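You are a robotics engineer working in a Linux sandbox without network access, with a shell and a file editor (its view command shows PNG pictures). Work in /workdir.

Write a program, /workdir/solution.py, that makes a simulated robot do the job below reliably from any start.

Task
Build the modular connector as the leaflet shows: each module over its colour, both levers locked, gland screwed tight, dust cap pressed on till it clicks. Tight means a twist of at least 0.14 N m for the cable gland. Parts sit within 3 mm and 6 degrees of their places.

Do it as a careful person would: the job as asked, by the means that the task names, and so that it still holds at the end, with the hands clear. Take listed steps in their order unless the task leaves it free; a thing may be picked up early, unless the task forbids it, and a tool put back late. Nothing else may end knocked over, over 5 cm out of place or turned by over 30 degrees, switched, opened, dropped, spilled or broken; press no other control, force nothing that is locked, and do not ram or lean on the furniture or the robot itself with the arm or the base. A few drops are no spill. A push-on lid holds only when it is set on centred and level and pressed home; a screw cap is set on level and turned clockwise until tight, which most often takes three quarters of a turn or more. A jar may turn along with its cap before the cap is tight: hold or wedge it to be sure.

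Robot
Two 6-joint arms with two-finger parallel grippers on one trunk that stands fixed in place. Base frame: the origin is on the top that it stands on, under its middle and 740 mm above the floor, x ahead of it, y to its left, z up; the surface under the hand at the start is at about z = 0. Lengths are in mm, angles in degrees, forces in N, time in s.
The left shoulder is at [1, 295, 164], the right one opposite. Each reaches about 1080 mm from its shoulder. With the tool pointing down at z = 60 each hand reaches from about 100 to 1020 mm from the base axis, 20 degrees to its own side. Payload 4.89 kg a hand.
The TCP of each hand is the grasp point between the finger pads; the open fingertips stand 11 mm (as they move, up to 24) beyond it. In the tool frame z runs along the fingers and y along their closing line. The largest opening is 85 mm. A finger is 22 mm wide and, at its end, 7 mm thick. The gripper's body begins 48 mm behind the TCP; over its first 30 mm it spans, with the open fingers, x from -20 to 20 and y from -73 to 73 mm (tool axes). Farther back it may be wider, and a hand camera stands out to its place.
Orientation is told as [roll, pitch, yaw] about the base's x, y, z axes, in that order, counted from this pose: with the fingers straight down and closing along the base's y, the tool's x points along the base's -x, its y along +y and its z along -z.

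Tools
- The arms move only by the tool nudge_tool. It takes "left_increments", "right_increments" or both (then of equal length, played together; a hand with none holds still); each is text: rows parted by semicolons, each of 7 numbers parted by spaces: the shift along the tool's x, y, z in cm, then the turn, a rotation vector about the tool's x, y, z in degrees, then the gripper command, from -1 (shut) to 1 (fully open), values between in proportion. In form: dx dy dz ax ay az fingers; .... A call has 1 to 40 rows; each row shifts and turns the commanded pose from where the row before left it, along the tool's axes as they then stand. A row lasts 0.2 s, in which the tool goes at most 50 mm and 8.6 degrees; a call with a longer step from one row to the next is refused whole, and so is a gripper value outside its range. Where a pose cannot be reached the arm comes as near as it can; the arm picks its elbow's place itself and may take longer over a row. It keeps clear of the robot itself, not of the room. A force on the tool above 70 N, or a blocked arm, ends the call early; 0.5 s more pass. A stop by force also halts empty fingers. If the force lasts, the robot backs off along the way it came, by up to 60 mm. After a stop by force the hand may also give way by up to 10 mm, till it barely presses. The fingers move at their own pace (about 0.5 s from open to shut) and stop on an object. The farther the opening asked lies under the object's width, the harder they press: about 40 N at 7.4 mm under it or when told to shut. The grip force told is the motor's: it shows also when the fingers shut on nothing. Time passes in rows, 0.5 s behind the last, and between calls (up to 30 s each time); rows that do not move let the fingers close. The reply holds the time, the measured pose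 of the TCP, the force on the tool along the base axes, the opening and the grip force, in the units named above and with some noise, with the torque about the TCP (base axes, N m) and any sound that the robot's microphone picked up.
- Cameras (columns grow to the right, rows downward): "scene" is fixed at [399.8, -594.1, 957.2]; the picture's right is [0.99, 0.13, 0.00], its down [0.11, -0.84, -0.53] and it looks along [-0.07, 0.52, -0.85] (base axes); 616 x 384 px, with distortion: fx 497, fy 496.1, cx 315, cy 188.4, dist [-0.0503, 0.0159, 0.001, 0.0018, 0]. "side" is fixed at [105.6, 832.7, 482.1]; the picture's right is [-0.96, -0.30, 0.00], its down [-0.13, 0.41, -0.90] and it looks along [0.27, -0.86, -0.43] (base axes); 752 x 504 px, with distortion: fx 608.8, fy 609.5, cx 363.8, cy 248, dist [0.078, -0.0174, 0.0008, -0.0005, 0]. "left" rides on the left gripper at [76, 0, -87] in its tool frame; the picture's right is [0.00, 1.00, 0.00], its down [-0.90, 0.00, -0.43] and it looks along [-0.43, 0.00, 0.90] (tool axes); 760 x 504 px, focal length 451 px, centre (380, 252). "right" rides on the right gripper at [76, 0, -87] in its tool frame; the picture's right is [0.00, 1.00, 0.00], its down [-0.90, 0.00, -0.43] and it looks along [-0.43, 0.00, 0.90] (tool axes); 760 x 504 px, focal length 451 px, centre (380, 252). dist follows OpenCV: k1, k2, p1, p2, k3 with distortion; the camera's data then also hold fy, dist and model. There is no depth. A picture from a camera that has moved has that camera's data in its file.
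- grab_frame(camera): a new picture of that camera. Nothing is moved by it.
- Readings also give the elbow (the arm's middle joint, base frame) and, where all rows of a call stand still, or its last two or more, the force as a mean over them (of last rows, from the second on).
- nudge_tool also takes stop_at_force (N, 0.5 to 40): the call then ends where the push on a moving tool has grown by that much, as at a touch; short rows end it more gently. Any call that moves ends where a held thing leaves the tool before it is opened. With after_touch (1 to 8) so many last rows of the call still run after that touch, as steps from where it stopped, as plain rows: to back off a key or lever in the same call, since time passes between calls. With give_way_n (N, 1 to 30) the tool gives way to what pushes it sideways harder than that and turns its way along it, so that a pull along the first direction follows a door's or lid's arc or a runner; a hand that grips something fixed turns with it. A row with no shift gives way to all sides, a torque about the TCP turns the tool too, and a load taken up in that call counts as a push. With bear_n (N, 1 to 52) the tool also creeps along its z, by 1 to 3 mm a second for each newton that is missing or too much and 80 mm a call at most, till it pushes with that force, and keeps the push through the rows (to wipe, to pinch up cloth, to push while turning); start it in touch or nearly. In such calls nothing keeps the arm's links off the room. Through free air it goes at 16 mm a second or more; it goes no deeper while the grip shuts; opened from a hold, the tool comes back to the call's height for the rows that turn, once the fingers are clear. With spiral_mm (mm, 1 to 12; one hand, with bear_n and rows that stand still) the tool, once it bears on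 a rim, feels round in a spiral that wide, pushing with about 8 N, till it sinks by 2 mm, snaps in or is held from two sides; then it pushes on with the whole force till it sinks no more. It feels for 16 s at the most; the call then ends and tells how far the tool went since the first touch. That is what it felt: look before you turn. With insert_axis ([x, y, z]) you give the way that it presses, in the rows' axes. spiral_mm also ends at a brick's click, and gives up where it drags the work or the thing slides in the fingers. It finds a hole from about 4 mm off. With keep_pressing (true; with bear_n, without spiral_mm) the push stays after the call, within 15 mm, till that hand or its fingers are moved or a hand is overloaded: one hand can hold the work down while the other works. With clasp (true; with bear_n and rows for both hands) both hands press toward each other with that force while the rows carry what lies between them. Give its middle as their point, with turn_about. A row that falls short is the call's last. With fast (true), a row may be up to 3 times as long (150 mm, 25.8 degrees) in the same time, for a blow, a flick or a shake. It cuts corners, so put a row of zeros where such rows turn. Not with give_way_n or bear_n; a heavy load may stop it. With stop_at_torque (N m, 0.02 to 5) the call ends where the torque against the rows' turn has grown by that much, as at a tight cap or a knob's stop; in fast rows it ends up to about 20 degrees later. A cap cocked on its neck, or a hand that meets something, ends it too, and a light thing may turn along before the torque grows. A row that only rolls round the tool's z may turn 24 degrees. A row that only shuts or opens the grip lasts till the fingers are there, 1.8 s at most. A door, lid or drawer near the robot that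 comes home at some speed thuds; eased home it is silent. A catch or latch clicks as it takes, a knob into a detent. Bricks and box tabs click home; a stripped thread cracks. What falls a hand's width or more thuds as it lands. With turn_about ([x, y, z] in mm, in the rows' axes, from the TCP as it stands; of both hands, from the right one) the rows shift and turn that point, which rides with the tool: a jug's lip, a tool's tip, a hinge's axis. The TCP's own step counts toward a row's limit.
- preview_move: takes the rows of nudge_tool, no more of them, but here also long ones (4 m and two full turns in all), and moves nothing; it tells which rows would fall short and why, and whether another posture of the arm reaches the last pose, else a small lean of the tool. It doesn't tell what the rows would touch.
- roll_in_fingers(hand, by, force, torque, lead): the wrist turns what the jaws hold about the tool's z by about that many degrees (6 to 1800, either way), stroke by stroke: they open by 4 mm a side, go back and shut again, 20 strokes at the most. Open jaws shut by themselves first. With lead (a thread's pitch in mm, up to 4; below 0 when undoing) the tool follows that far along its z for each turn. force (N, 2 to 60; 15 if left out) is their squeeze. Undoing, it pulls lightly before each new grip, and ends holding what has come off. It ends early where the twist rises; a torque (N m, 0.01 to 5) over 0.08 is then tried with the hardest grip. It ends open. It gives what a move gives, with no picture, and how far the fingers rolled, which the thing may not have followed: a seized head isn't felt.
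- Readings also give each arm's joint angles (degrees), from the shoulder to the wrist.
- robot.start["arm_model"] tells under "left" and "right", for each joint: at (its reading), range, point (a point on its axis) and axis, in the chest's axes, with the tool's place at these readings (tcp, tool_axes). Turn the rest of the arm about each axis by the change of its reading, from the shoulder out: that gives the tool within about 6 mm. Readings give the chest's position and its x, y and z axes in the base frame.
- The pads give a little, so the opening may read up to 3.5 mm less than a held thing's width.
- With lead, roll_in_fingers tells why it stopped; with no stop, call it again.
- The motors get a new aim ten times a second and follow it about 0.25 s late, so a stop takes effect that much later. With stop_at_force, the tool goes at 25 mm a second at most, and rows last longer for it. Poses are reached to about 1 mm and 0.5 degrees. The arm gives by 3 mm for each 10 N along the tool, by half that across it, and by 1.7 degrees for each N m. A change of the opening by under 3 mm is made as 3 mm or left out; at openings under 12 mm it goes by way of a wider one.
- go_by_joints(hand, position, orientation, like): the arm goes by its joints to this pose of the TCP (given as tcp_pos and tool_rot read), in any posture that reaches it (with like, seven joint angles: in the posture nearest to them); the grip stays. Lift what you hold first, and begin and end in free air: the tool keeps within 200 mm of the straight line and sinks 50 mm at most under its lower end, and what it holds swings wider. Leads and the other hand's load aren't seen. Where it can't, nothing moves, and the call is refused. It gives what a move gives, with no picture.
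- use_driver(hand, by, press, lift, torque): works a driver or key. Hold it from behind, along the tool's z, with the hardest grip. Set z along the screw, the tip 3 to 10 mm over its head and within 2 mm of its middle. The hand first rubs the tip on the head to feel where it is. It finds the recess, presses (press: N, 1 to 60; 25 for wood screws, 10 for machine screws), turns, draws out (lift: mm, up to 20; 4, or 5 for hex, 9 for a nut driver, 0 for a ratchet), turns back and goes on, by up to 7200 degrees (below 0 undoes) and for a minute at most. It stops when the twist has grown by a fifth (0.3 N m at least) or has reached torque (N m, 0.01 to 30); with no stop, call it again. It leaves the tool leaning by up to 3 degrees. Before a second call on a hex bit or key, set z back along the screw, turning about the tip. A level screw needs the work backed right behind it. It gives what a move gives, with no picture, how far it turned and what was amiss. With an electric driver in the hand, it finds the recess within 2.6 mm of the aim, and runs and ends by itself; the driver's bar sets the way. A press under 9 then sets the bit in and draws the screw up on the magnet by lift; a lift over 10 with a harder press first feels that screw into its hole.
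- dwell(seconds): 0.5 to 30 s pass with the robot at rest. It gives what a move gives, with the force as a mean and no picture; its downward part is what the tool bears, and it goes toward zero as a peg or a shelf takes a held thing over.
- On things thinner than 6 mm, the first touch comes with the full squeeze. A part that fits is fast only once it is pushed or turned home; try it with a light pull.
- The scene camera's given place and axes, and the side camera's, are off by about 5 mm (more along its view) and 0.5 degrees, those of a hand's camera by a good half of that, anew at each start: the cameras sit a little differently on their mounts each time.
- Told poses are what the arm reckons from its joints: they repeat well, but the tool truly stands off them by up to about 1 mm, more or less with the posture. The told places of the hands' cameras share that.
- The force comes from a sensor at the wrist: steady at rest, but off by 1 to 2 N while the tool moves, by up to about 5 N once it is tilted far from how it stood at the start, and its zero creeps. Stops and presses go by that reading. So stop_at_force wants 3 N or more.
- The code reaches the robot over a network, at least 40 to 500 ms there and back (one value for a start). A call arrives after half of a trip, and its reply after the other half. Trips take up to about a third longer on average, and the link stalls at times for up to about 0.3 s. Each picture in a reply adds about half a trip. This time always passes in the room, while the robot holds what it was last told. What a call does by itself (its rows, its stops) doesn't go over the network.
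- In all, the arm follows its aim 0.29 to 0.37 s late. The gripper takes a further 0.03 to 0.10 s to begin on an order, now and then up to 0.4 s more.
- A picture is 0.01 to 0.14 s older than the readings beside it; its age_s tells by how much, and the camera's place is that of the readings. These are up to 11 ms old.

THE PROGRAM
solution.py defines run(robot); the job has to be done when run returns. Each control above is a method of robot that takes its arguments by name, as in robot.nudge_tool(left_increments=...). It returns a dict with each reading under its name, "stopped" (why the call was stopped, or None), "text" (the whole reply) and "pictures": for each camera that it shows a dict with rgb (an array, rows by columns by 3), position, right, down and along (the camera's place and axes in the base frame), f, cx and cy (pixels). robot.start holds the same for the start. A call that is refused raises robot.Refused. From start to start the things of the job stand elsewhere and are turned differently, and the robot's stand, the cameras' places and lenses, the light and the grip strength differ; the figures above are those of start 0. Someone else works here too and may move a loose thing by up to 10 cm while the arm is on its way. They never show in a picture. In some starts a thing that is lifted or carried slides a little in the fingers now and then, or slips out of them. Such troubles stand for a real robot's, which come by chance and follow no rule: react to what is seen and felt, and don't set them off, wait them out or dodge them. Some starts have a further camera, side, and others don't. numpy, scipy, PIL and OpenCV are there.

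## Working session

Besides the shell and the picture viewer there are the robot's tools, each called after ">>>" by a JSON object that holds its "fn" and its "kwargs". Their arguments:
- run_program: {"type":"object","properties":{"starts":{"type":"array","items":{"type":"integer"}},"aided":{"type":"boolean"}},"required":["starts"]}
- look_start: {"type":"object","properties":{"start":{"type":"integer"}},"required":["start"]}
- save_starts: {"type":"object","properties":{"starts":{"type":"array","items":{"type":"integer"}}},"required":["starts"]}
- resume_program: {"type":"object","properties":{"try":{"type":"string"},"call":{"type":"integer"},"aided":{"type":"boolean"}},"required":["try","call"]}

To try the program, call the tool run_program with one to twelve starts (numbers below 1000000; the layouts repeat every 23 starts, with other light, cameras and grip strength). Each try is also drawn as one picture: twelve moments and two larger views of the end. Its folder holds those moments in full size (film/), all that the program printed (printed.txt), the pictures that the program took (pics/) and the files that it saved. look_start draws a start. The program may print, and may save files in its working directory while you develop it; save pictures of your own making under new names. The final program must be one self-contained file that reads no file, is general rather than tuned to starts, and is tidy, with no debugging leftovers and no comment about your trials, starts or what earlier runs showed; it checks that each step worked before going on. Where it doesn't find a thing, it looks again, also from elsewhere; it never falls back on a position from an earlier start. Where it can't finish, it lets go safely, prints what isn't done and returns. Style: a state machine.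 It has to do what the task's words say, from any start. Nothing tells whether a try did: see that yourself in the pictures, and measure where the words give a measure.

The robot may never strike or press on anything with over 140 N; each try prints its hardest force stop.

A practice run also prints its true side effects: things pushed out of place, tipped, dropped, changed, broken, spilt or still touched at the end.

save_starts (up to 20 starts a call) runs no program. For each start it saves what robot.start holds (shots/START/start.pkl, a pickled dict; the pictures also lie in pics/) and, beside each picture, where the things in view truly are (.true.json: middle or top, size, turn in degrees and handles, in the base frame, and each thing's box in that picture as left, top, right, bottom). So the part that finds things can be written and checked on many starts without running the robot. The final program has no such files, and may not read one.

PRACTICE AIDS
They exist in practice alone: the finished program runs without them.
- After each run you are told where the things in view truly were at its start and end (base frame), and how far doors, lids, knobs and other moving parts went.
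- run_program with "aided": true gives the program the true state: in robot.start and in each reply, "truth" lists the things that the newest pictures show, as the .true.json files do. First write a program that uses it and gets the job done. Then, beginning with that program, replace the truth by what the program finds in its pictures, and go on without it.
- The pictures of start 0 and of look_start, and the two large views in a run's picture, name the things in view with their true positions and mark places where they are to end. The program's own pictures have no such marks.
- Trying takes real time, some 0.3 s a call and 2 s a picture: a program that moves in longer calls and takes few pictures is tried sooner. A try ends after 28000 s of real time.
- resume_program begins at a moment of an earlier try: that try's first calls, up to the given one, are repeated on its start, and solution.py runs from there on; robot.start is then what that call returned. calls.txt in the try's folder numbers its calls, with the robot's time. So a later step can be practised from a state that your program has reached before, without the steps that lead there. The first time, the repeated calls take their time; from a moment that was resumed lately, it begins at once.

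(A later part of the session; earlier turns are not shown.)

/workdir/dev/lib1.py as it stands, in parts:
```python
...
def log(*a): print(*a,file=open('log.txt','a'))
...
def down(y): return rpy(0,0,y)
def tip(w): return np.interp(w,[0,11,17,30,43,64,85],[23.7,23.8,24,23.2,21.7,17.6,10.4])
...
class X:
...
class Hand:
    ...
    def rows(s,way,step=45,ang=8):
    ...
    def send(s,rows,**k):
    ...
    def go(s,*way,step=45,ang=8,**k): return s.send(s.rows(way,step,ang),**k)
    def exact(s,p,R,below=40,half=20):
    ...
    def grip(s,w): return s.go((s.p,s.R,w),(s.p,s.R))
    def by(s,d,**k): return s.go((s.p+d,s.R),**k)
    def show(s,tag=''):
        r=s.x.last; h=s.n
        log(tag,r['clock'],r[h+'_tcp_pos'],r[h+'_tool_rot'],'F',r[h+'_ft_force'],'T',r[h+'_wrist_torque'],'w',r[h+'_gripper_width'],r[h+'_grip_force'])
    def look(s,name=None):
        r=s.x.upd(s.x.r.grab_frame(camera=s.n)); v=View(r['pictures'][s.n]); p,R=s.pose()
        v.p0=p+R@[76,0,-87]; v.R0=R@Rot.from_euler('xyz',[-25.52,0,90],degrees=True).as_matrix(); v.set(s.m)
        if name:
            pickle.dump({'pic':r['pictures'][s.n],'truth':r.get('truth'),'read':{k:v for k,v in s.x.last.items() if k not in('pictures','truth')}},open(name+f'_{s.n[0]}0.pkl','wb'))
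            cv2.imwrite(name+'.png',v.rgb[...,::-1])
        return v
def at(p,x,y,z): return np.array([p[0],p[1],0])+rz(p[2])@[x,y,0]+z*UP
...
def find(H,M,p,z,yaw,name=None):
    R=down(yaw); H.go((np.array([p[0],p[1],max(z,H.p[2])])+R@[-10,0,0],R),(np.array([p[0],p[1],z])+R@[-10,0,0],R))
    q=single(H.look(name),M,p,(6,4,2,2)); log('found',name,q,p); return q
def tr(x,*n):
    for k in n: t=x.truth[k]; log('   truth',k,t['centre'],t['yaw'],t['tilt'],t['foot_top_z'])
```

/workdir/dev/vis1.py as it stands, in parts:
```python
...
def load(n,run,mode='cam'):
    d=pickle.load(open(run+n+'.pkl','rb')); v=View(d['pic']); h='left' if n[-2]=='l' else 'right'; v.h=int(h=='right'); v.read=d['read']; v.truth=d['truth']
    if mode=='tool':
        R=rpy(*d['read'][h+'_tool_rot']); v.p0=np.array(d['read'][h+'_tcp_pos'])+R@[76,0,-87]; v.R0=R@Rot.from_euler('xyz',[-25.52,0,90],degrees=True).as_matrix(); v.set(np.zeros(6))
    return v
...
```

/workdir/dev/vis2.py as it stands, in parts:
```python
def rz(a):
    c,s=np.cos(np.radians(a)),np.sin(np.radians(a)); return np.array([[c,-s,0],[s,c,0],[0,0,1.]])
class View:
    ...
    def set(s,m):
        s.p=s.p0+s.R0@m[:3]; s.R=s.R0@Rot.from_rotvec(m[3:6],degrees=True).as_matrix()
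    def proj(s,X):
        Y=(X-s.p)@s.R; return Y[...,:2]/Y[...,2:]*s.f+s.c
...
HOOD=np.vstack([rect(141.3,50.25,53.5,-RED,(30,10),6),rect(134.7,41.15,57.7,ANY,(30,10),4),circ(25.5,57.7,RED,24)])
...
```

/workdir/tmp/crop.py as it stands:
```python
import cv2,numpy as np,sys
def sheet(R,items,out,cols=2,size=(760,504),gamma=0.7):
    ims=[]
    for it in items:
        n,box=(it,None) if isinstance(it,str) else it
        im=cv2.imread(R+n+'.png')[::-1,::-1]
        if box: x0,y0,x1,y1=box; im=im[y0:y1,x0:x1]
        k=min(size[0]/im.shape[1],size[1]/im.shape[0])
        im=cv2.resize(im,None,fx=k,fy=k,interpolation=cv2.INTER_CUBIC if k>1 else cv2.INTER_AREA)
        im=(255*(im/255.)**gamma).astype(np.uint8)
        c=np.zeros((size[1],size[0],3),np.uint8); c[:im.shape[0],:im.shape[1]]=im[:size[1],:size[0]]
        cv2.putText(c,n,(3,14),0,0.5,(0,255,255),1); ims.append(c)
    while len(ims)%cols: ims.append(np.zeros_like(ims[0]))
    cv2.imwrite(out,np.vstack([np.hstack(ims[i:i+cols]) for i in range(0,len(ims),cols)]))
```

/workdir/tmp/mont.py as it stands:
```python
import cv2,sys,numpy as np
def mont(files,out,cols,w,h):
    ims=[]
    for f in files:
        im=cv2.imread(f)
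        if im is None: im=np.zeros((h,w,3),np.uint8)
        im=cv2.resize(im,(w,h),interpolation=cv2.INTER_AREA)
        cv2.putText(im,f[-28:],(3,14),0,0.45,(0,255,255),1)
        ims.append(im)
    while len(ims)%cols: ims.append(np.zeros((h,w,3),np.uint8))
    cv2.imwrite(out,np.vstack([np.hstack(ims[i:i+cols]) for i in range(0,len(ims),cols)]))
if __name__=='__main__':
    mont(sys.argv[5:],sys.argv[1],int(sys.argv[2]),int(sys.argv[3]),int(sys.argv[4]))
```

View /workdir/tmp/m.png

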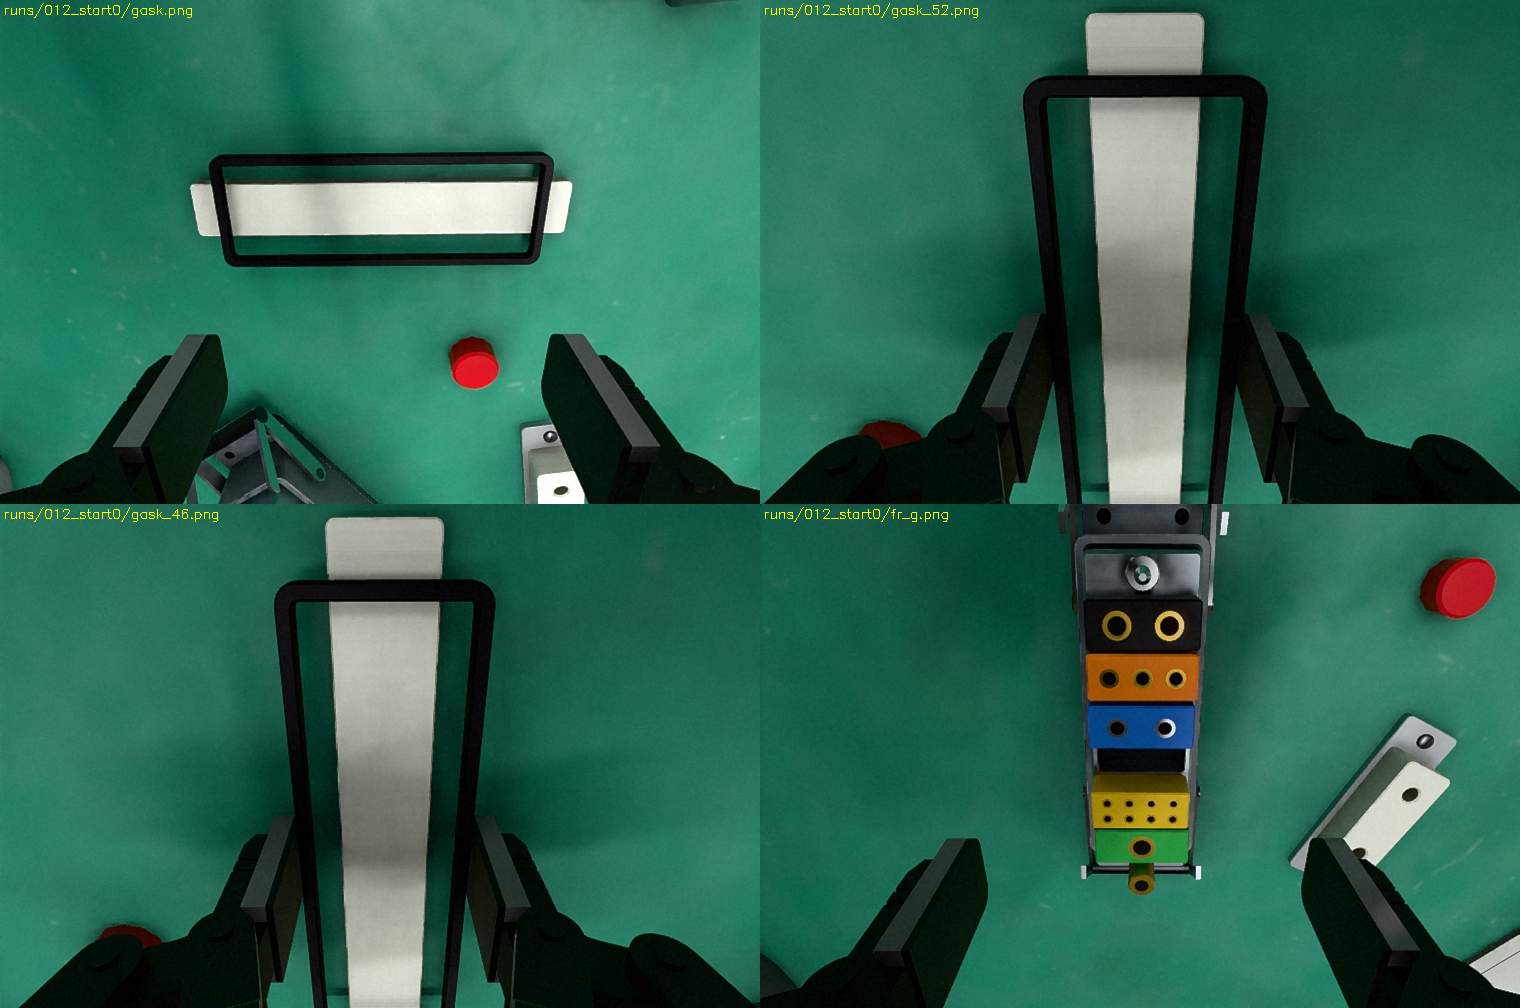

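```bash
cd /workdir && cat > dev/e10.py <<'E'
def run(robot):
    x=X(robot); L,R=x.L,x.R; H=L
    H.g=(45-42.7)/42.5
    H.grip(56); H.by([0,0,3]); H.look('g0'); H.grip(48.6); H.show('grip'); H.look('g1')
    H.by([0,0,40],step=8); H.show('lifted'); H.look('g2'); tr(x,'profile gasket')
    zg=H.p[2]-40
    f=np.array([237.3,-81.4,-63.1]); G=down(f[2])
    H.go((H.p+[0,0,50],H.R),step=15); H.go((at(f,0,0,zg+85),G),step=25,ang=5); H.look('g3'); tr(x,'profile gasket','base housing')
    H.exact(at(f,0,0,zg+78),G); H.look('g4'); tr(x,'profile gasket','base housing')
    H.by([0,0,-30],step=3,stop_at_force=3); H.show('a'); H.look('g5'); tr(x,'profile gasket','base housing')
    H.by([0,0,-20],step=3,stop_at_force=3); H.show('b'); H.look('g6'); tr(x,'profile gasket','base housing')
    H.grip(58); H.look('g7'); tr(x,'profile gasket','base housing')
    H.by([0,0,70]); H.grip(85); H.look('g8'); tr(x,'profile gasket','base housing')
    for i,(yaw,t) in enumerate(((27,0),(27,25),(-63,0))):
        Q=down(f[2]+90)@Rot.from_euler('y',-t,degrees=True).as_matrix() if i<2 else down(yaw)
        H.go((at(f,0,0,40)-Q[:,2]*80+Q[:,0]*10,Q)); H.look(f'asm{i}')
E
cat dev/lib1.py dev/vis2.py dev/e10.py > solution.py
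```

```text
(no output)
```

>>> {"fn": "resume_program", "kwargs": {"try": "012_start0", "call": 209, "aided": true}}

```text
start 0: the program ran to its end; ended at 311 s after 28 calls; force stops 0; side effects: none; picture: runs/013_start0/film.png
truly, at the start (base frame, mm): base housing middle [238.0, -80.0, 17.0], turned -64.0 degrees; module frame middle [275.0, 238.0, 13.0], turned -96.0 degrees; guide pin middle [375.0, -60.0, 29.0], turned -90.0 degrees; guide bush middle [375.0, -100.0, 25.0], turned -90.0 degrees; power module middle [381.0, -190.0, 18.0], turned -110.0 degrees; pin module middle [240.0, -255.0, 18.0], turned -104.0 degrees; air module middle [242.0, -341.0, 18.0], turned -83.0 degrees; signal module middle [177.0, -339.0, 18.0], turned -58.0 degrees; control module middle [306.0, -308.0, 18.0], turned -86.0 degrees; earth module middle [355.0, -244.0, 18.0], turned -89.0 degrees; profile gasket middle [304.0, 118.0, 11.0], turned -10.0 degrees; connector hood middle [421.0, 249.0, 29.0], turned -68.0 degrees; cable gland middle [258.0, 354.0, 23.0], turned -65.0 degrees; dust cap middle [336.0, 26.0, 7.0], turned -87.0 degrees; leaflet middle [641.0, -18.0, 133.0], turned -103.0 degrees; parts carton middle [695.0, -420.0, 75.0], turned -92.0 degrees
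truly, at the end (base frame, mm): base housing middle [238.0, -81.0, 17.0], turned -63.0 degrees; module frame middle [238.0, -81.0, 37.0], turned -63.0 degrees; guide pin middle [211.0, -28.0, 55.0], turned -63.0 degrees; guide bush middle [265.0, -134.0, 51.0], turned -63.0 degrees; power module middle [218.0, -42.0, 47.0], turned -63.0 degrees; pin module middle [226.0, -58.0, 47.0], turned -63.0 degrees; air module middle [234.0, -74.0, 47.0], turned -63.0 degrees; signal module middle [177.0, -339.0, 18.0], turned -58.0 degrees; control module middle [249.0, -105.0, 47.0], turned -63.0 degrees; earth module middle [258.0, -120.0, 47.0], turned -63.0 degrees; profile gasket middle [304.0, 118.0, 11.0], turned -10.0 degrees; connector hood middle [421.0, 249.0, 29.0], turned -68.0 degrees; cable gland middle [258.0, 354.0, 23.0], turned -65.0 degrees; dust cap middle [336.0, 26.0, 7.0], turned -87.0 degrees; left locking lever middle [199.0, -5.0, 16.0], turned to -0.0 degrees (shut 0.0, open 52.0); right locking lever middle [276.0, -157.0, 16.0], turned to -0.0 degrees (shut 0.0, open 52.0)
truly, parts that move: left locking lever turns from 0 (shut) to 52 (open) degrees: -0 at the start, -0 to -0 on the way, -0 at the end; right locking lever turns from 0 (shut) to 52 (open) degrees: -0 at the start, -0 to -0 on the way, -0 at the end
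```

```bash
cd /workdir && cat runs/013_start0/log.txt; R=runs/013_start0; python3 tmp/mont.py tmp/m.png 3 507 336 $R/g0.png $R/g1.png $R/g2.png $R/asm0.png $R/asm1.png $R/asm2.png
```

```text
grip 282.5 [302.6, 117.5, 28.4] [-0.1, -0.2, -9.6] F [-0.2, -0.3, 0.3] T [0.06, -0.03, -0.01] w 48.3 1.0
lifted 284.5 [302.7, 117.5, 67.8] [-0.1, -0.2, -9.6] F [0.4, 0.0, 0.0] T [0.01, 0.06, 0.0] w 48.0 0.1
   truth profile gasket [304.0, 118.0, 11.0] -10.0 0 [8.0, 14.0]
   truth profile gasket [304.0, 118.0, 11.0] -10.0 0 [8.0, 14.0]
   truth base housing [238.0, -81.0, 17.0] -63.0 0 [0.0, 34.0]
   exact 1 [ 0.   0.1 -0.3] 0.08 [[0.2, 0.1], [0.5, 0.4]]
   truth profile gasket [304.0, 118.0, 11.0] -10.0 0 [8.0, 14.0]
   truth base housing [238.0, -81.0, 17.0] -63.0 0 [0.0, 34.0]
a 295.0 [237.3, -81.6, 76.2] [0.0, -0.1, -62.9] F [0.1, -0.2, 0.7] T [0.04, 0.02, 0.02] w 48.0 0.0
   truth profile gasket [304.0, 118.0, 11.0] -10.0 0 [8.0, 14.0]
   truth base housing [238.0, -81.0, 17.0] -63.0 0 [0.0, 34.0]
b 297.4 [237.6, -82.0, 56.1] [0.0, 0.0, -62.9] F [0.4, 0.6, 0.7] T [-0.09, 0.06, 0.01] w 48.0 0.2
   truth profile gasket [304.0, 118.0, 11.0] -10.0 0 [8.0, 14.0]
   truth base housing [238.0, -81.0, 17.0] -63.0 0 [0.0, 34.0]
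   truth profile gasket [304.0, 118.0, 11.0] -10.0 0 [8.0, 14.0]
   truth base housing [238.0, -81.0, 17.0] -63.0 0 [0.0, 34.0]
   truth profile gasket [304.0, 118.0, 11.0] -10.0 0 [8.0, 14.0]
   truth base housing [238.0, -81.0, 17.0] -63.0 0 [0.0, 34.0]
```

View /workdir/tmp/m.png

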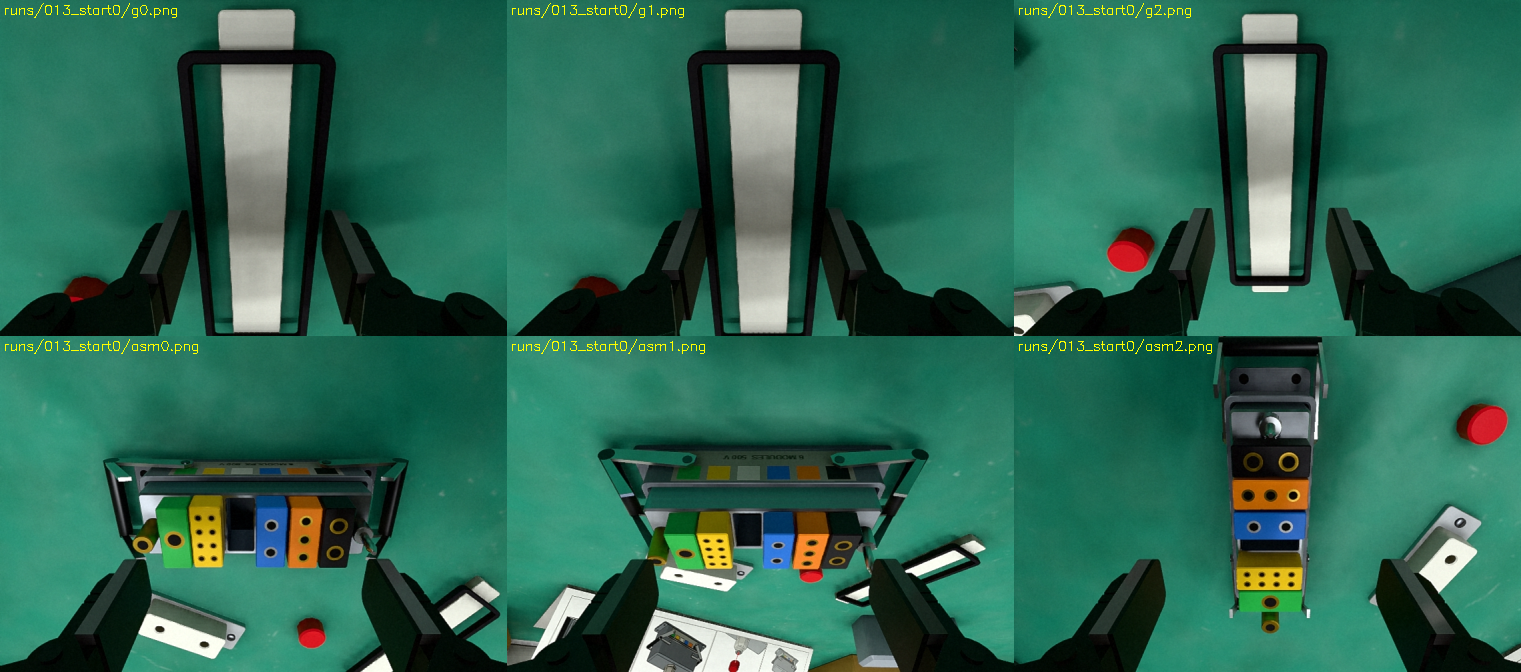

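```bash
cd /workdir && cat > dev/e10.py <<'E'
def run(robot):
    x=X(robot); L,R=x.L,x.R; H=L
    H.g=(45-42.7)/42.5
    H.grip(56); H.by([0,0,1])
    for w in (47.5,46,44,42,39,35):
        H.grip(w); H.show(f'grip {w}')
        H.by([0,0,8],step=3); H.show('lifted'); H.look(f'g2_{w}'); tr(x,'profile gasket')
        if x.truth['profile gasket']['centre'][2]>16: break
        H.grip(56); H.by([0,0,-8],step=3)
    zg=H.p[2]-8
    f=np.array([237.3,-81.4,-63.1]); G=down(f[2])
    H.go((H.p+[0,0,80],H.R),step=15); H.go((at(f,0,0,zg+85),G),step=25,ang=5); H.look('g3'); tr(x,'profile gasket','base housing')
    H.exact(at(f,0,0,zg+78),G); H.look('g4'); tr(x,'profile gasket','base housing')
    H.by([0,0,-30],step=3,stop_at_force=3); H.show('a'); H.look('g5'); tr(x,'profile gasket','base housing')
    H.by([0,0,-18],step=3,stop_at_force=3); H.show('b'); H.look('g6'); tr(x,'profile gasket','base housing')
    H.grip(58); H.look('g7'); tr(x,'profile gasket','base housing')
    H.by([0,0,70]); H.grip(85); H.look('g8'); tr(x,'profile gasket','base housing')
E
cat dev/lib1.py dev/vis2.py dev/e10.py > solution.py
```

```text
(no output)
```

>>> {"fn": "resume_program", "kwargs": {"try": "012_start0", "call": 209, "aided": true}}

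```text
start 0: the program ran to its end; ended at 334 s after 46 calls; force stops 0; side effects: none; picture: runs/014_start0/film.png
truly, at the start (base frame, mm): base housing middle [238.0, -80.0, 17.0], turned -64.0 degrees; module frame middle [275.0, 238.0, 13.0], turned -96.0 degrees; guide pin middle [375.0, -60.0, 29.0], turned -90.0 degrees; guide bush middle [375.0, -100.0, 25.0], turned -90.0 degrees; power module middle [381.0, -190.0, 18.0], turned -110.0 degrees; pin module middle [240.0, -255.0, 18.0], turned -104.0 degrees; air module middle [242.0, -341.0, 18.0], turned -83.0 degrees; signal module middle [177.0, -339.0, 18.0], turned -58.0 degrees; control module middle [306.0, -308.0, 18.0], turned -86.0 degrees; earth module middle [355.0, -244.0, 18.0], turned -89.0 degrees; profile gasket middle [304.0, 118.0, 11.0], turned -10.0 degrees; connector hood middle [421.0, 249.0, 29.0], turned -68.0 degrees; cable gland middle [258.0, 354.0, 23.0], turned -65.0 degrees; dust cap middle [336.0, 26.0, 7.0], turned -87.0 degrees; leaflet middle [641.0, -18.0, 133.0], turned -103.0 degrees; parts carton middle [695.0, -420.0, 75.0], turned -92.0 degrees
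truly, at the end (base frame, mm): base housing middle [238.0, -81.0, 17.0], turned -63.0 degrees; module frame middle [238.0, -81.0, 37.0], turned -63.0 degrees; guide pin middle [211.0, -28.0, 55.0], turned -63.0 degrees; guide bush middle [265.0, -134.0, 51.0], turned -63.0 degrees; power module middle [218.0, -42.0, 47.0], turned -63.0 degrees; pin module middle [226.0, -58.0, 47.0], turned -63.0 degrees; air module middle [234.0, -74.0, 47.0], turned -63.0 degrees; signal module middle [177.0, -339.0, 18.0], turned -58.0 degrees; control module middle [249.0, -105.0, 47.0], turned -63.0 degrees; earth module middle [258.0, -120.0, 47.0], turned -63.0 degrees; profile gasket middle [238.0, -81.0, 37.0], turned -63.0 degrees; connector hood middle [421.0, 249.0, 29.0], turned -68.0 degrees; cable gland middle [258.0, 354.0, 23.0], turned -65.0 degrees; dust cap middle [336.0, 26.0, 7.0], turned -87.0 degrees; right locking lever middle [276.0, -157.0, 16.0], turned to -0.0 degrees (shut 0.0, open 52.0); left locking lever middle [199.0, -5.0, 16.0], turned to -0.0 degrees (shut 0.0, open 52.0)
truly, parts that move: left locking lever turns from 0 (shut) to 52 (open) degrees: -0 at the start, -0 to -0 on the way, -0 at the end; right locking lever turns from 0 (shut) to 52 (open) degrees: -0 at the start, -0 to -0 on the way, -0 at the end
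```

```bash
cd /workdir && R=runs/014_start0; cat $R/log.txt;  python3 tmp/mont.py tmp/m.png 3 507 336 $R/g[3-8].png
```

```text
grip 47.5 282.3 [302.7, 117.4, 26.8] [-0.1, -0.2, -9.6] F [-0.2, 0.3, 0.6] T [-0.06, 0.0, 0.03] w 47.4 1.0
lifted 283.6 [302.5, 117.5, 34.3] [-0.1, -0.2, -9.6] F [0.1, 0.0, -0.5] T [0.01, 0.0, 0.01] w 47.4 0.3
   truth profile gasket [303.0, 118.0, 11.0] -10.0 0 [8.0, 14.0]
grip 46 288.1 [302.7, 117.5, 26.9] [0.0, -0.2, -9.7] F [0.5, 0.6, 0.7] T [-0.05, 0.05, 0.02] w 46.4 0.5
lifted 289.5 [302.4, 117.7, 34.4] [-0.1, -0.2, -9.6] F [-1.0, 0.3, 2.8] T [0.06, 0.0, 0.01] w 46.4 0.3
   truth profile gasket [303.0, 118.0, 11.0] -10.0 0 [8.0, 14.0]
grip 44 294.8 [303.0, 117.7, 26.8] [-0.1, -0.2, -9.7] F [0.4, 0.1, 0.3] T [-0.01, 0.05, 0.02] w 44.8 0.7
lifted 297.2 [303.0, 117.6, 34.4] [-0.1, -0.2, -9.7] F [-0.5, 0.1, 1.7] T [0.02, 0.03, -0.01] w 44.5 0.3
   truth profile gasket [303.0, 118.0, 11.0] -10.0 2 [7.0, 15.0]
grip 42 301.8 [302.7, 117.7, 26.2] [-0.1, -0.2, -9.7] F [-0.1, 0.1, 1.4] T [0.0, 0.04, 0.01] w 42.2 1.2
lifted 303.2 [302.9, 117.5, 34.7] [-0.1, -0.2, -9.7] F [-1.5, 1.1, 5.6] T [-0.17, 0.01, 0.0] w 42.2 1.2
   truth profile gasket [303.0, 118.0, 11.0] -10.0 0 [8.0, 14.0]
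grip 39 308.1 [302.8, 117.5, 26.1] [-0.1, -0.1, -9.7] F [-0.1, 0.0, 1.4] T [0.03, 0.04, 0.01] w 40.0 1.4
lifted 309.5 [302.9, 117.3, 35.2] [-0.1, -0.1, -9.7] F [0.1, -0.4, 2.0] T [0.0, -0.05, -0.02] w 39.7 2.0
   truth profile gasket [302.0, 118.0, 11.0] -10.0 0 [8.0, 14.0]
grip 35 314.0 [302.4, 117.4, 27.1] [-0.2, -0.1, -9.7] F [-0.4, -0.2, 2.2] T [-0.05, 0.0, -0.01] w 34.9 2.0
lifted 315.4 [302.6, 117.6, 34.1] [-0.1, -0.1, -9.7] F [-0.4, -0.4, 0.3] T [0.05, -0.06, 0.01] w 34.9 1.0
   truth profile gasket [303.0, 118.0, 18.0] -10.0 0 [15.0, 21.0]
   truth profile gasket [237.0, -80.0, 94.0] -63.0 0 [91.0, 98.0]
   truth base housing [238.0, -81.0, 17.0] -63.0 0 [0.0, 34.0]
   exact 2 [ 0.  -0.3 -0.5] 0.27 [[0.0, -0.1, -0.0], [0.3, 0.4, -0.0]]
   truth profile gasket [238.0, -81.0, 89.0] -63.0 0 [85.0, 92.0]
   truth base housing [238.0, -81.0, 17.0] -63.0 0 [0.0, 34.0]
a 327.4 [237.3, -81.3, 74.4] [0.2, -0.1, -63.1] F [-0.1, -0.4, 0.8] T [0.06, -0.03, 0.02] w 49.9 39.8
   truth profile gasket [238.0, -81.0, 60.0] -63.0 0 [57.0, 64.0]
   truth base housing [238.0, -81.0, 17.0] -63.0 0 [0.0, 34.0]
b 329.6 [237.5, -81.6, 56.3] [0.2, 0.0, -63.1] F [0.1, 0.0, 0.7] T [-0.01, 0.01, 0.03] w 49.9 39.5
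   truth profile gasket [238.0, -81.0, 42.0] -63.0 0 [39.0, 46.0]
   truth base housing [238.0, -81.0, 17.0] -63.0 0 [0.0, 34.0]
   truth profile gasket [238.0, -81.0, 37.0] -63.0 0 [34.0, 40.0]
   truth base housing [238.0, -81.0, 17.0] -63.0 0 [0.0, 34.0]
   truth profile gasket [238.0, -81.0, 37.0] -63.0 0 [34.0, 40.0]
   truth base housing [238.0, -81.0, 17.0] -63.0 0 [0.0, 34.0]
```

View /workdir/tmp/m.png

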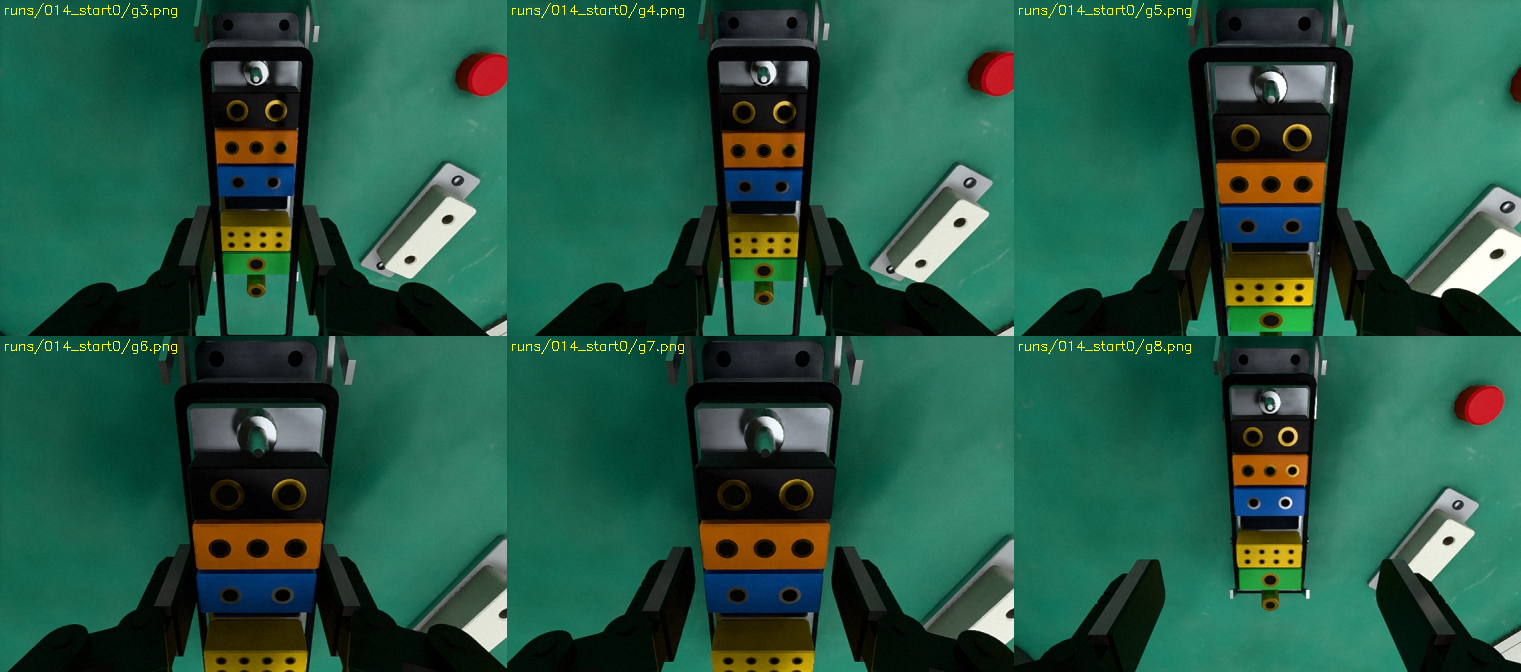

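```bash
cd /workdir && tail -3 runs/014_start0/calls.txt && cat > dev/e11.py <<'E'
def run(robot):
    x=X(robot); L,R=x.L,x.R; H=L
    f=np.array([237.3,-81.4,-63.1])
    H.by([0,0,60])
    h=find(H,HOOD,(421,249,-68),160,-68-90+180,'hood'); G=down(h[2]); zg=57.7-22+tip(50)
    H.go((at(h,0,0,zg+50),G,68)); H.exact(at(h,0,0,zg+30),G); H.look('h0'); H.by([0,0,-30],step=10); H.grip(0); H.show('gripped'); H.look('h1')
    H.by([0,0,110],step=20); H.show('lifted'); tr(x,'connector hood')
    G=down(f[2]); H.go((at(f,0,0,zg+110),G),step=30,ang=6); H.exact(at(f,0,0,zg+85),G,below=58,half=70); H.look('h2'); tr(x,'connector hood','base housing')
    H.by([0,0,-55],step=3,stop_at_force=5); H.show(f'touch {zg}'); H.look('h3'); tr(x,'connector hood','base housing','profile gasket')
    H.send(H.rows([(H.p,H.R)]*5),bear_n=15); H.show('bear'); H.look('h4'); tr(x,'connector hood','base housing','profile gasket')
    H.grip(68); H.by([0,0,60]); H.grip(85); H.look('h5'); tr(x,'connector hood','base housing','profile gasket')
    for i,(px,t,d) in enumerate(((0,0,130),(0,25,130),(-60,25,100),(60,25,100))):
        Q=down(f[2]+90)@Rot.from_euler('y',-t,degrees=True).as_matrix()
        H.go((at(f,px,-20,40)-Q[:,2]*d+Q[:,0]*10,Q)); H.look(f'asm{i}')
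E
cat dev/lib1.py dev/vis2.py dev/e11.py > solution.py
```

```text
253 332.7 s nudge_tool
254 334.1 s nudge_tool
255 334.2 s grab_frame
```

>>> {"fn": "resume_program", "kwargs": {"try": "014_start0", "call": 254, "aided": true}}

```text
start 0: the program ran to its end; ended at 382 s after 36 calls; force stops 0; side effects: none; picture: runs/015_start0/film.png
truly, at the start (base frame, mm): base housing middle [238.0, -80.0, 17.0], turned -64.0 degrees; module frame middle [275.0, 238.0, 13.0], turned -96.0 degrees; guide pin middle [375.0, -60.0, 29.0], turned -90.0 degrees; guide bush middle [375.0, -100.0, 25.0], turned -90.0 degrees; power module middle [381.0, -190.0, 18.0], turned -110.0 degrees; pin module middle [240.0, -255.0, 18.0], turned -104.0 degrees; air module middle [242.0, -341.0, 18.0], turned -83.0 degrees; signal module middle [177.0, -339.0, 18.0], turned -58.0 degrees; control module middle [306.0, -308.0, 18.0], turned -86.0 degrees; earth module middle [355.0, -244.0, 18.0], turned -89.0 degrees; profile gasket middle [304.0, 118.0, 11.0], turned -10.0 degrees; connector hood middle [421.0, 249.0, 29.0], turned -68.0 degrees; cable gland middle [258.0, 354.0, 23.0], turned -65.0 degrees; dust cap middle [336.0, 26.0, 7.0], turned -87.0 degrees; leaflet middle [641.0, -18.0, 133.0], turned -103.0 degrees; parts carton middle [695.0, -420.0, 75.0], turned -92.0 degrees
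truly, at the end (base frame, mm): base housing middle [238.0, -81.0, 17.0], turned -63.0 degrees; module frame middle [238.0, -81.0, 37.0], turned -63.0 degrees; guide pin middle [211.0, -28.0, 55.0], turned -63.0 degrees; guide bush middle [265.0, -134.0, 51.0], turned -63.0 degrees; power module middle [218.0, -42.0, 47.0], turned -63.0 degrees; pin module middle [226.0, -58.0, 47.0], turned -63.0 degrees; air module middle [234.0, -74.0, 47.0], turned -63.0 degrees; signal module middle [177.0, -339.0, 18.0], turned -58.0 degrees; control module middle [249.0, -105.0, 47.0], turned -63.0 degrees; earth module middle [258.0, -120.0, 47.0], turned -63.0 degrees; profile gasket middle [238.0, -81.0, 37.0], turned -63.0 degrees; connector hood middle [238.0, -82.0, 69.0], turned -63.0 degrees; cable gland middle [258.0, 354.0, 23.0], turned -65.0 degrees; dust cap middle [336.0, 26.0, 7.0], turned -87.0 degrees; right locking lever middle [276.0, -157.0, 16.0], turned to -0.0 degrees (shut 0.0, open 52.0); left locking lever middle [199.0, -5.0, 16.0], turned to -0.0 degrees (shut 0.0, open 52.0)
truly, parts that move: left locking lever turns from 0 (shut) to 52 (open) degrees: -0 at the start, -0 to -0 on the way, -0 at the end; right locking lever turns from 0 (shut) to 52 (open) degrees: -0 at the start, -0 to -0 on the way, -0 at the end
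```

```bash
cd /workdir && R=runs/015_start0; cat $R/log.txt;  python3 tmp/mont.py tmp/m.png 3 507 336 $R/hood.png $R/h[1-5].png;  python3 -c "
import sys; sys.path.insert(0,'tmp')
from crop import sheet
sheet('$R/',['asm0','asm1','asm2','asm3'],'tmp/m2.png')"
```

```text
found hood [421.22 248.32 -68.18] (421, 249, -68)
   exact 2 [-0.12 -0.22  0.17] 0.28 [[0.2, 0.3, 0.1], [-0.2, 0.4, -0.1]]
gripped 349.2 [420.5, 248.2, 56.0] [-0.1, -0.1, -68.2] F [-0.7, -0.5, 1.3] T [0.24, 0.09, 0.09] w 49.9 39.7
lifted 351.5 [420.9, 248.0, 165.9] [0.0, 0.0, -68.3] F [0.1, 0.6, -3.6] T [-0.09, 0.01, 0.01] w 49.9 39.6
   truth connector hood [421.0, 249.0, 139.0] -68.0 0 [110.0, 168.0]
   exact 5 [ 0.4  -0.2   0.27] 0.36 [[-0.7, -0.9, -0.9, -1.1, -0.9, -0.4], [0.4, 0.2, 0.5, 0.0, 0.1, 0.0]]
   truth connector hood [238.0, -81.0, 114.0] -63.0 0 [85.0, 143.0]
   truth base housing [238.0, -81.0, 17.0] -63.0 0 [0.0, 34.0]
   STOP stopped in row 18 (left hand): the force on the tool changed
touch 56.03333333333333 366.7 [237.6, -81.5, 96.0] [-0.2, 0.0, -63.1] F [0.7, 0.7, -1.9] T [-0.13, 0.07, 0.01] w 49.9 39.6
   truth connector hood [238.0, -81.0, 69.0] -63.0 0 [40.0, 98.0]
   truth base housing [238.0, -81.0, 17.0] -63.0 0 [0.0, 34.0]
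   truth profile gasket [238.0, -81.0, 37.0] -63.0 0 [34.0, 40.0]
bear 368.7 [237.6, -81.8, 95.9] [0.0, 0.0, -63.1] F [-0.9, 3.3, 10.2] T [0.01, 0.07, -0.01] w 49.9 39.4
   truth connector hood [238.0, -81.0, 69.0] -63.0 0 [40.0, 98.0]
   truth base housing [238.0, -81.0, 17.0] -63.0 0 [0.0, 34.0]
   truth profile gasket [238.0, -81.0, 37.0] -63.0 0 [34.0, 40.0]
   truth connector hood [238.0, -82.0, 69.0] -63.0 0 [40.0, 98.0]
   truth base housing [238.0, -81.0, 17.0] -63.0 0 [0.0, 34.0]
   truth profile gasket [238.0, -81.0, 37.0] -63.0 0 [34.0, 40.0]
```

View /workdir/tmp/m.png

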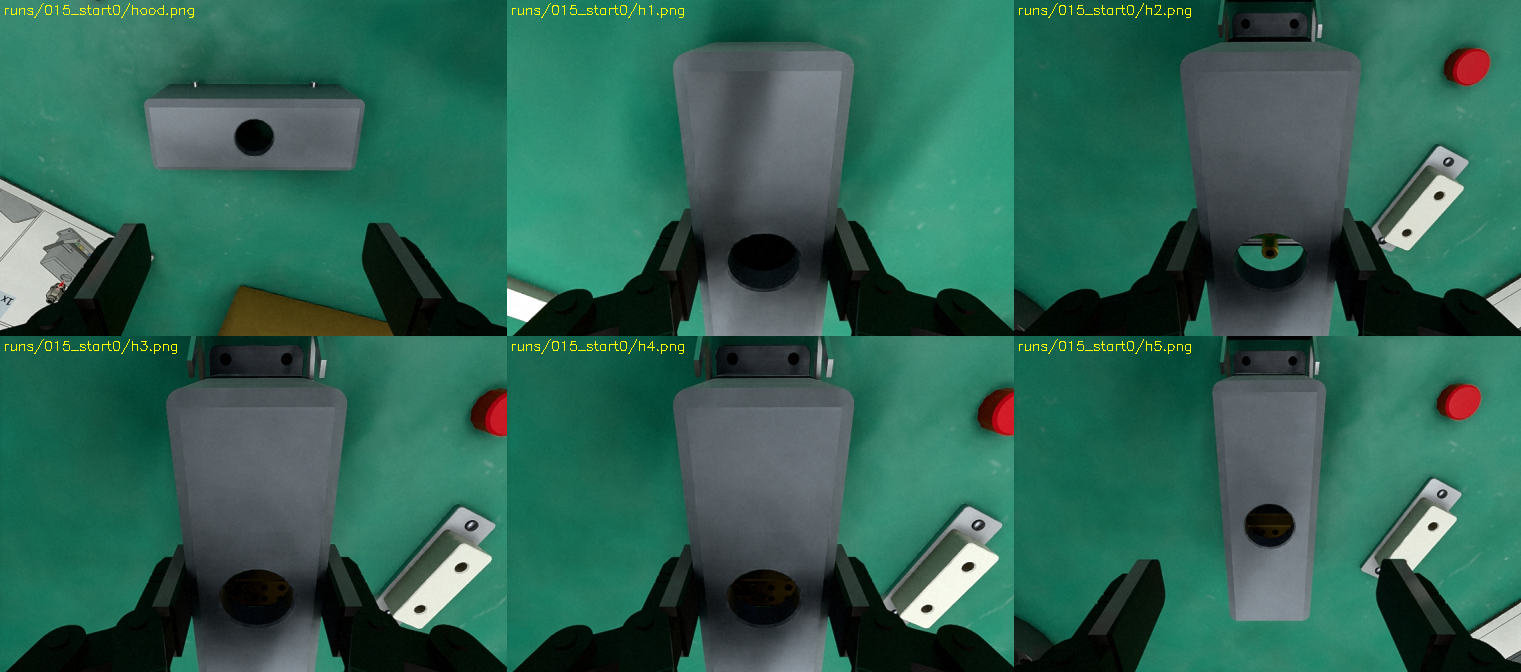

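View /workdir/tmp/m2.png

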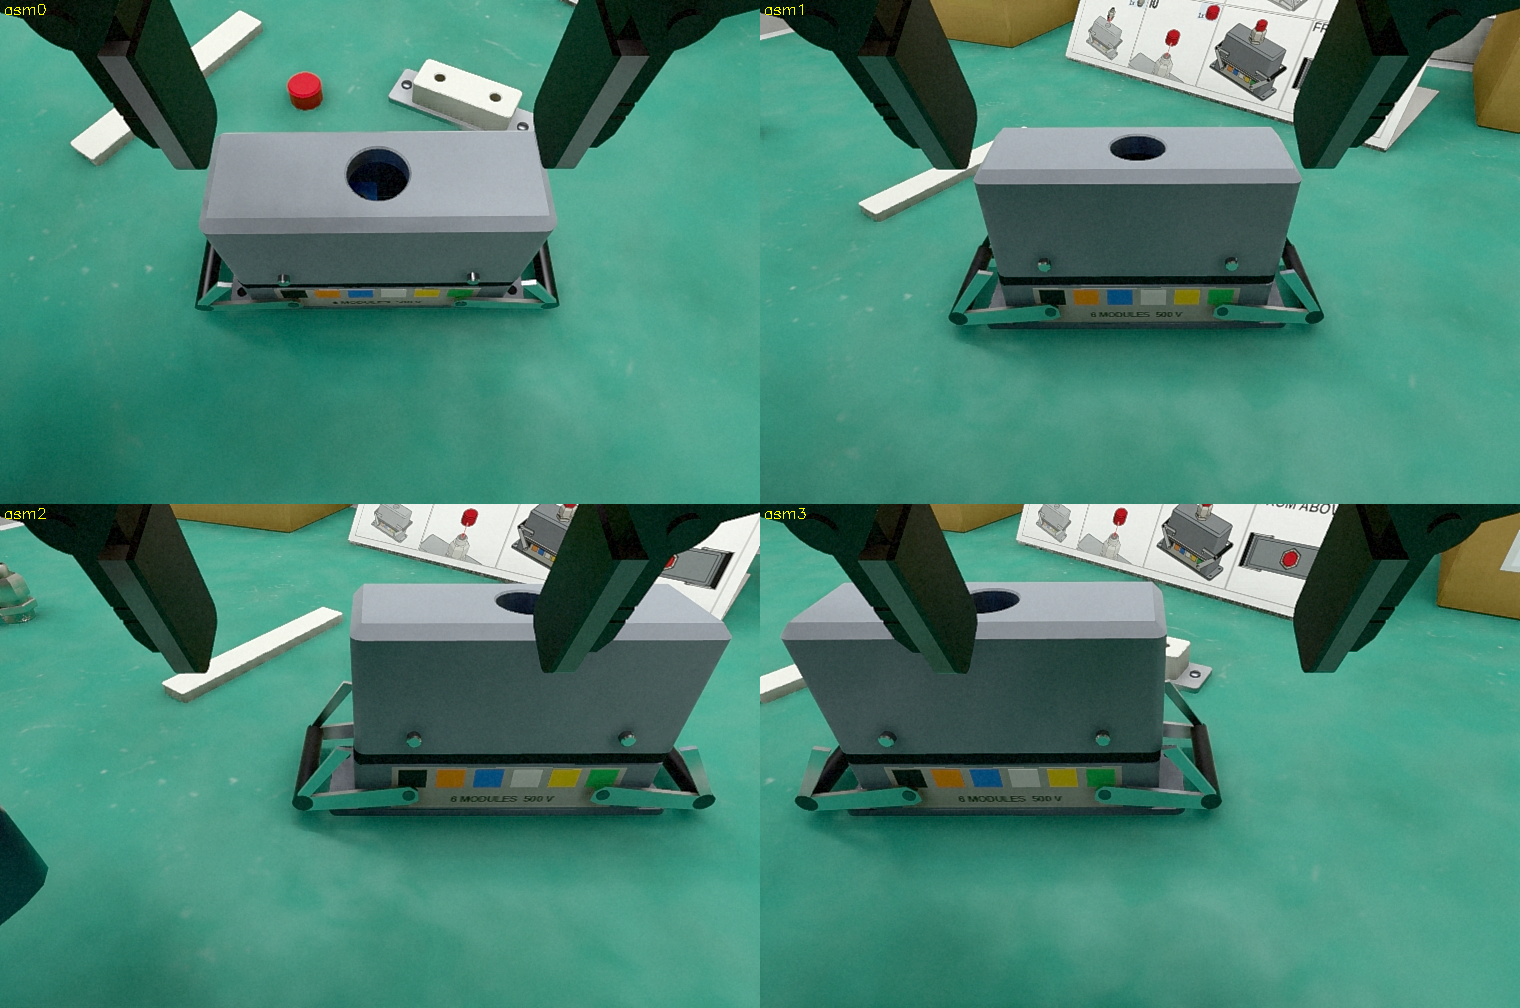

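```bash
cd /workdir && cat > tmp/side.py <<'E'
import sys; sys.path.insert(0,'dev')
from vis1 import *
R=sys.argv[1]+'/'; f=np.array([237.5,-81.5,-63.1]); mL=np.array([-0.65,-1.9,2,0.27,-0.25,0.19])
ims=[]
for n in sys.argv[2:]:
    v=load(n+'_l0',R,'tool'); v.set(mL)
    k=6; xs=np.arange(-110,110,1/k); zs=np.arange(70,-5,-1/k); Xg,Zg=np.meshgrid(xs,zs)
    P=np.stack([Xg,np.full_like(Xg,-30.),Zg],-1)@rz(f[2]).T+[f[0],f[1],0]
    uv=v.proj(P.reshape(-1,3)).reshape(*Xg.shape,2).astype(np.float32)
    im=cv2.remap(v.rgb[...,::-1],uv[...,0],uv[...,1],cv2.INTER_CUBIC); im=(255*(im/255.)**.7).astype(np.uint8)
    for a in range(-100,101,10): cv2.line(im,((a+110)*k,0),((a+110)*k,8),(0,255,255)); cv2.putText(im,str(a),((a+110)*k-10,20),0,.35,(0,255,255))
    for z in range(0,70,10): cv2.line(im,(0,(70-z)*k),(10,(70-z)*k),(0,255,255)); cv2.putText(im,str(z),(12,(70-z)*k+4),0,.35,(0,255,255))
    ims.append(im)
cv2.imwrite('tmp/m.png',np.vstack(ims))
E
python3 tmp/side.py runs/015_start0 asm2 asm3; tail -3 runs/015_start0/calls.txt
```

```text
288 380.1 s grab_frame
289 381.5 s nudge_tool
290 381.6 s grab_frame
```

View /workdir/tmp/m.png

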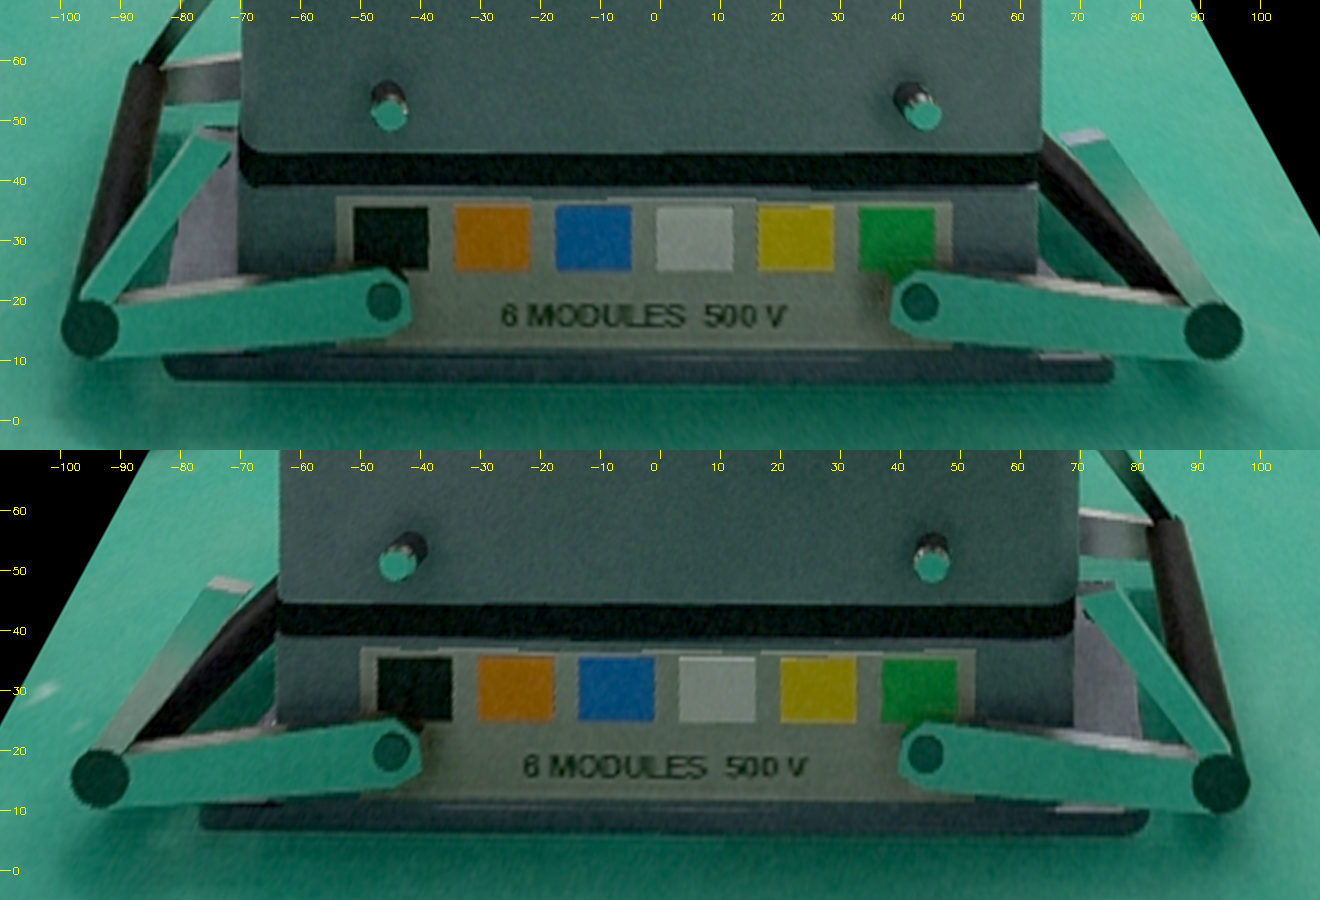

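```bash
cd /workdir && cat > dev/e12.py <<'E'
def tilted(yaw,t): return down(yaw)@Rot.from_euler('y',-t,degrees=True).as_matrix()
def run(robot):
    x=X(robot); L,R=x.L,x.R
    f=np.array([237.1,-81.0,-63.1])
    L.go((L.p+[0,0,60],down(-20)),((250,150,220),down(-63)))
    R.go(((400,-200,520),down(10)),((350,-250,300),down(60)),((300,-200,220),down(117)))
    for H,O,s in((L,R,-1),(R,L,1)):
        yo=f[2]+(180 if s<0 else 0); yh=f[2]+(0 if s<0 else 180)
        Q=tilted(yo,20); c=at(f,-s*10,0,98-16)-Q[:,2]*tip(50)
        O.go((c-Q[:,2]*70,Q,70)); O.go((c,Q),step=15); O.grip(0); O.show('hold')
        O.send(O.rows([(O.p,O.R)]*5),bear_n=25,keep_pressing=True); O.show('press')
        G=tilted(yh,15); P=lambda a: at(f,s*(45+50*np.cos(np.radians(a))),0,18+50*np.sin(np.radians(a)))-G[:,2]*(tip(60)-6)
        H.go((P(-6)-G[:,2]*90,G,80)); H.look(f'l{s}_0'); H.go((P(-6),G),step=15); H.look(f'l{s}_1'); H.grip(0); H.show('grip')
        for a in range(-2,56,4):
            r=H.go((P(a),G),(P(a),G),(P(a),G)); H.show(f'a {a+6}'); log('       other',x.last[O.n+'_ft_force'],x.last[O.n+'_tcp_pos'])
            if a in(18,38): H.look(f'l{s}_a{a}')
            if np.linalg.norm(r[H.n+'_ft_force'])>38: break
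        H.look(f'l{s}_2'); H.grip(80); H.go((H.p-G[:,2]*100,G)); H.look(f'l{s}_3'); tr(x,'base housing','connector hood'); log([t for k,t in x.truth.items() if 'lever' in k])
        O.grip(70); O.go((O.p-Q[:,2]*80,Q)); O.go((at(f,-s*130,0,200),Q))
E
cat dev/lib1.py dev/vis2.py dev/e12.py > solution.py
```

```text
(no output)
```

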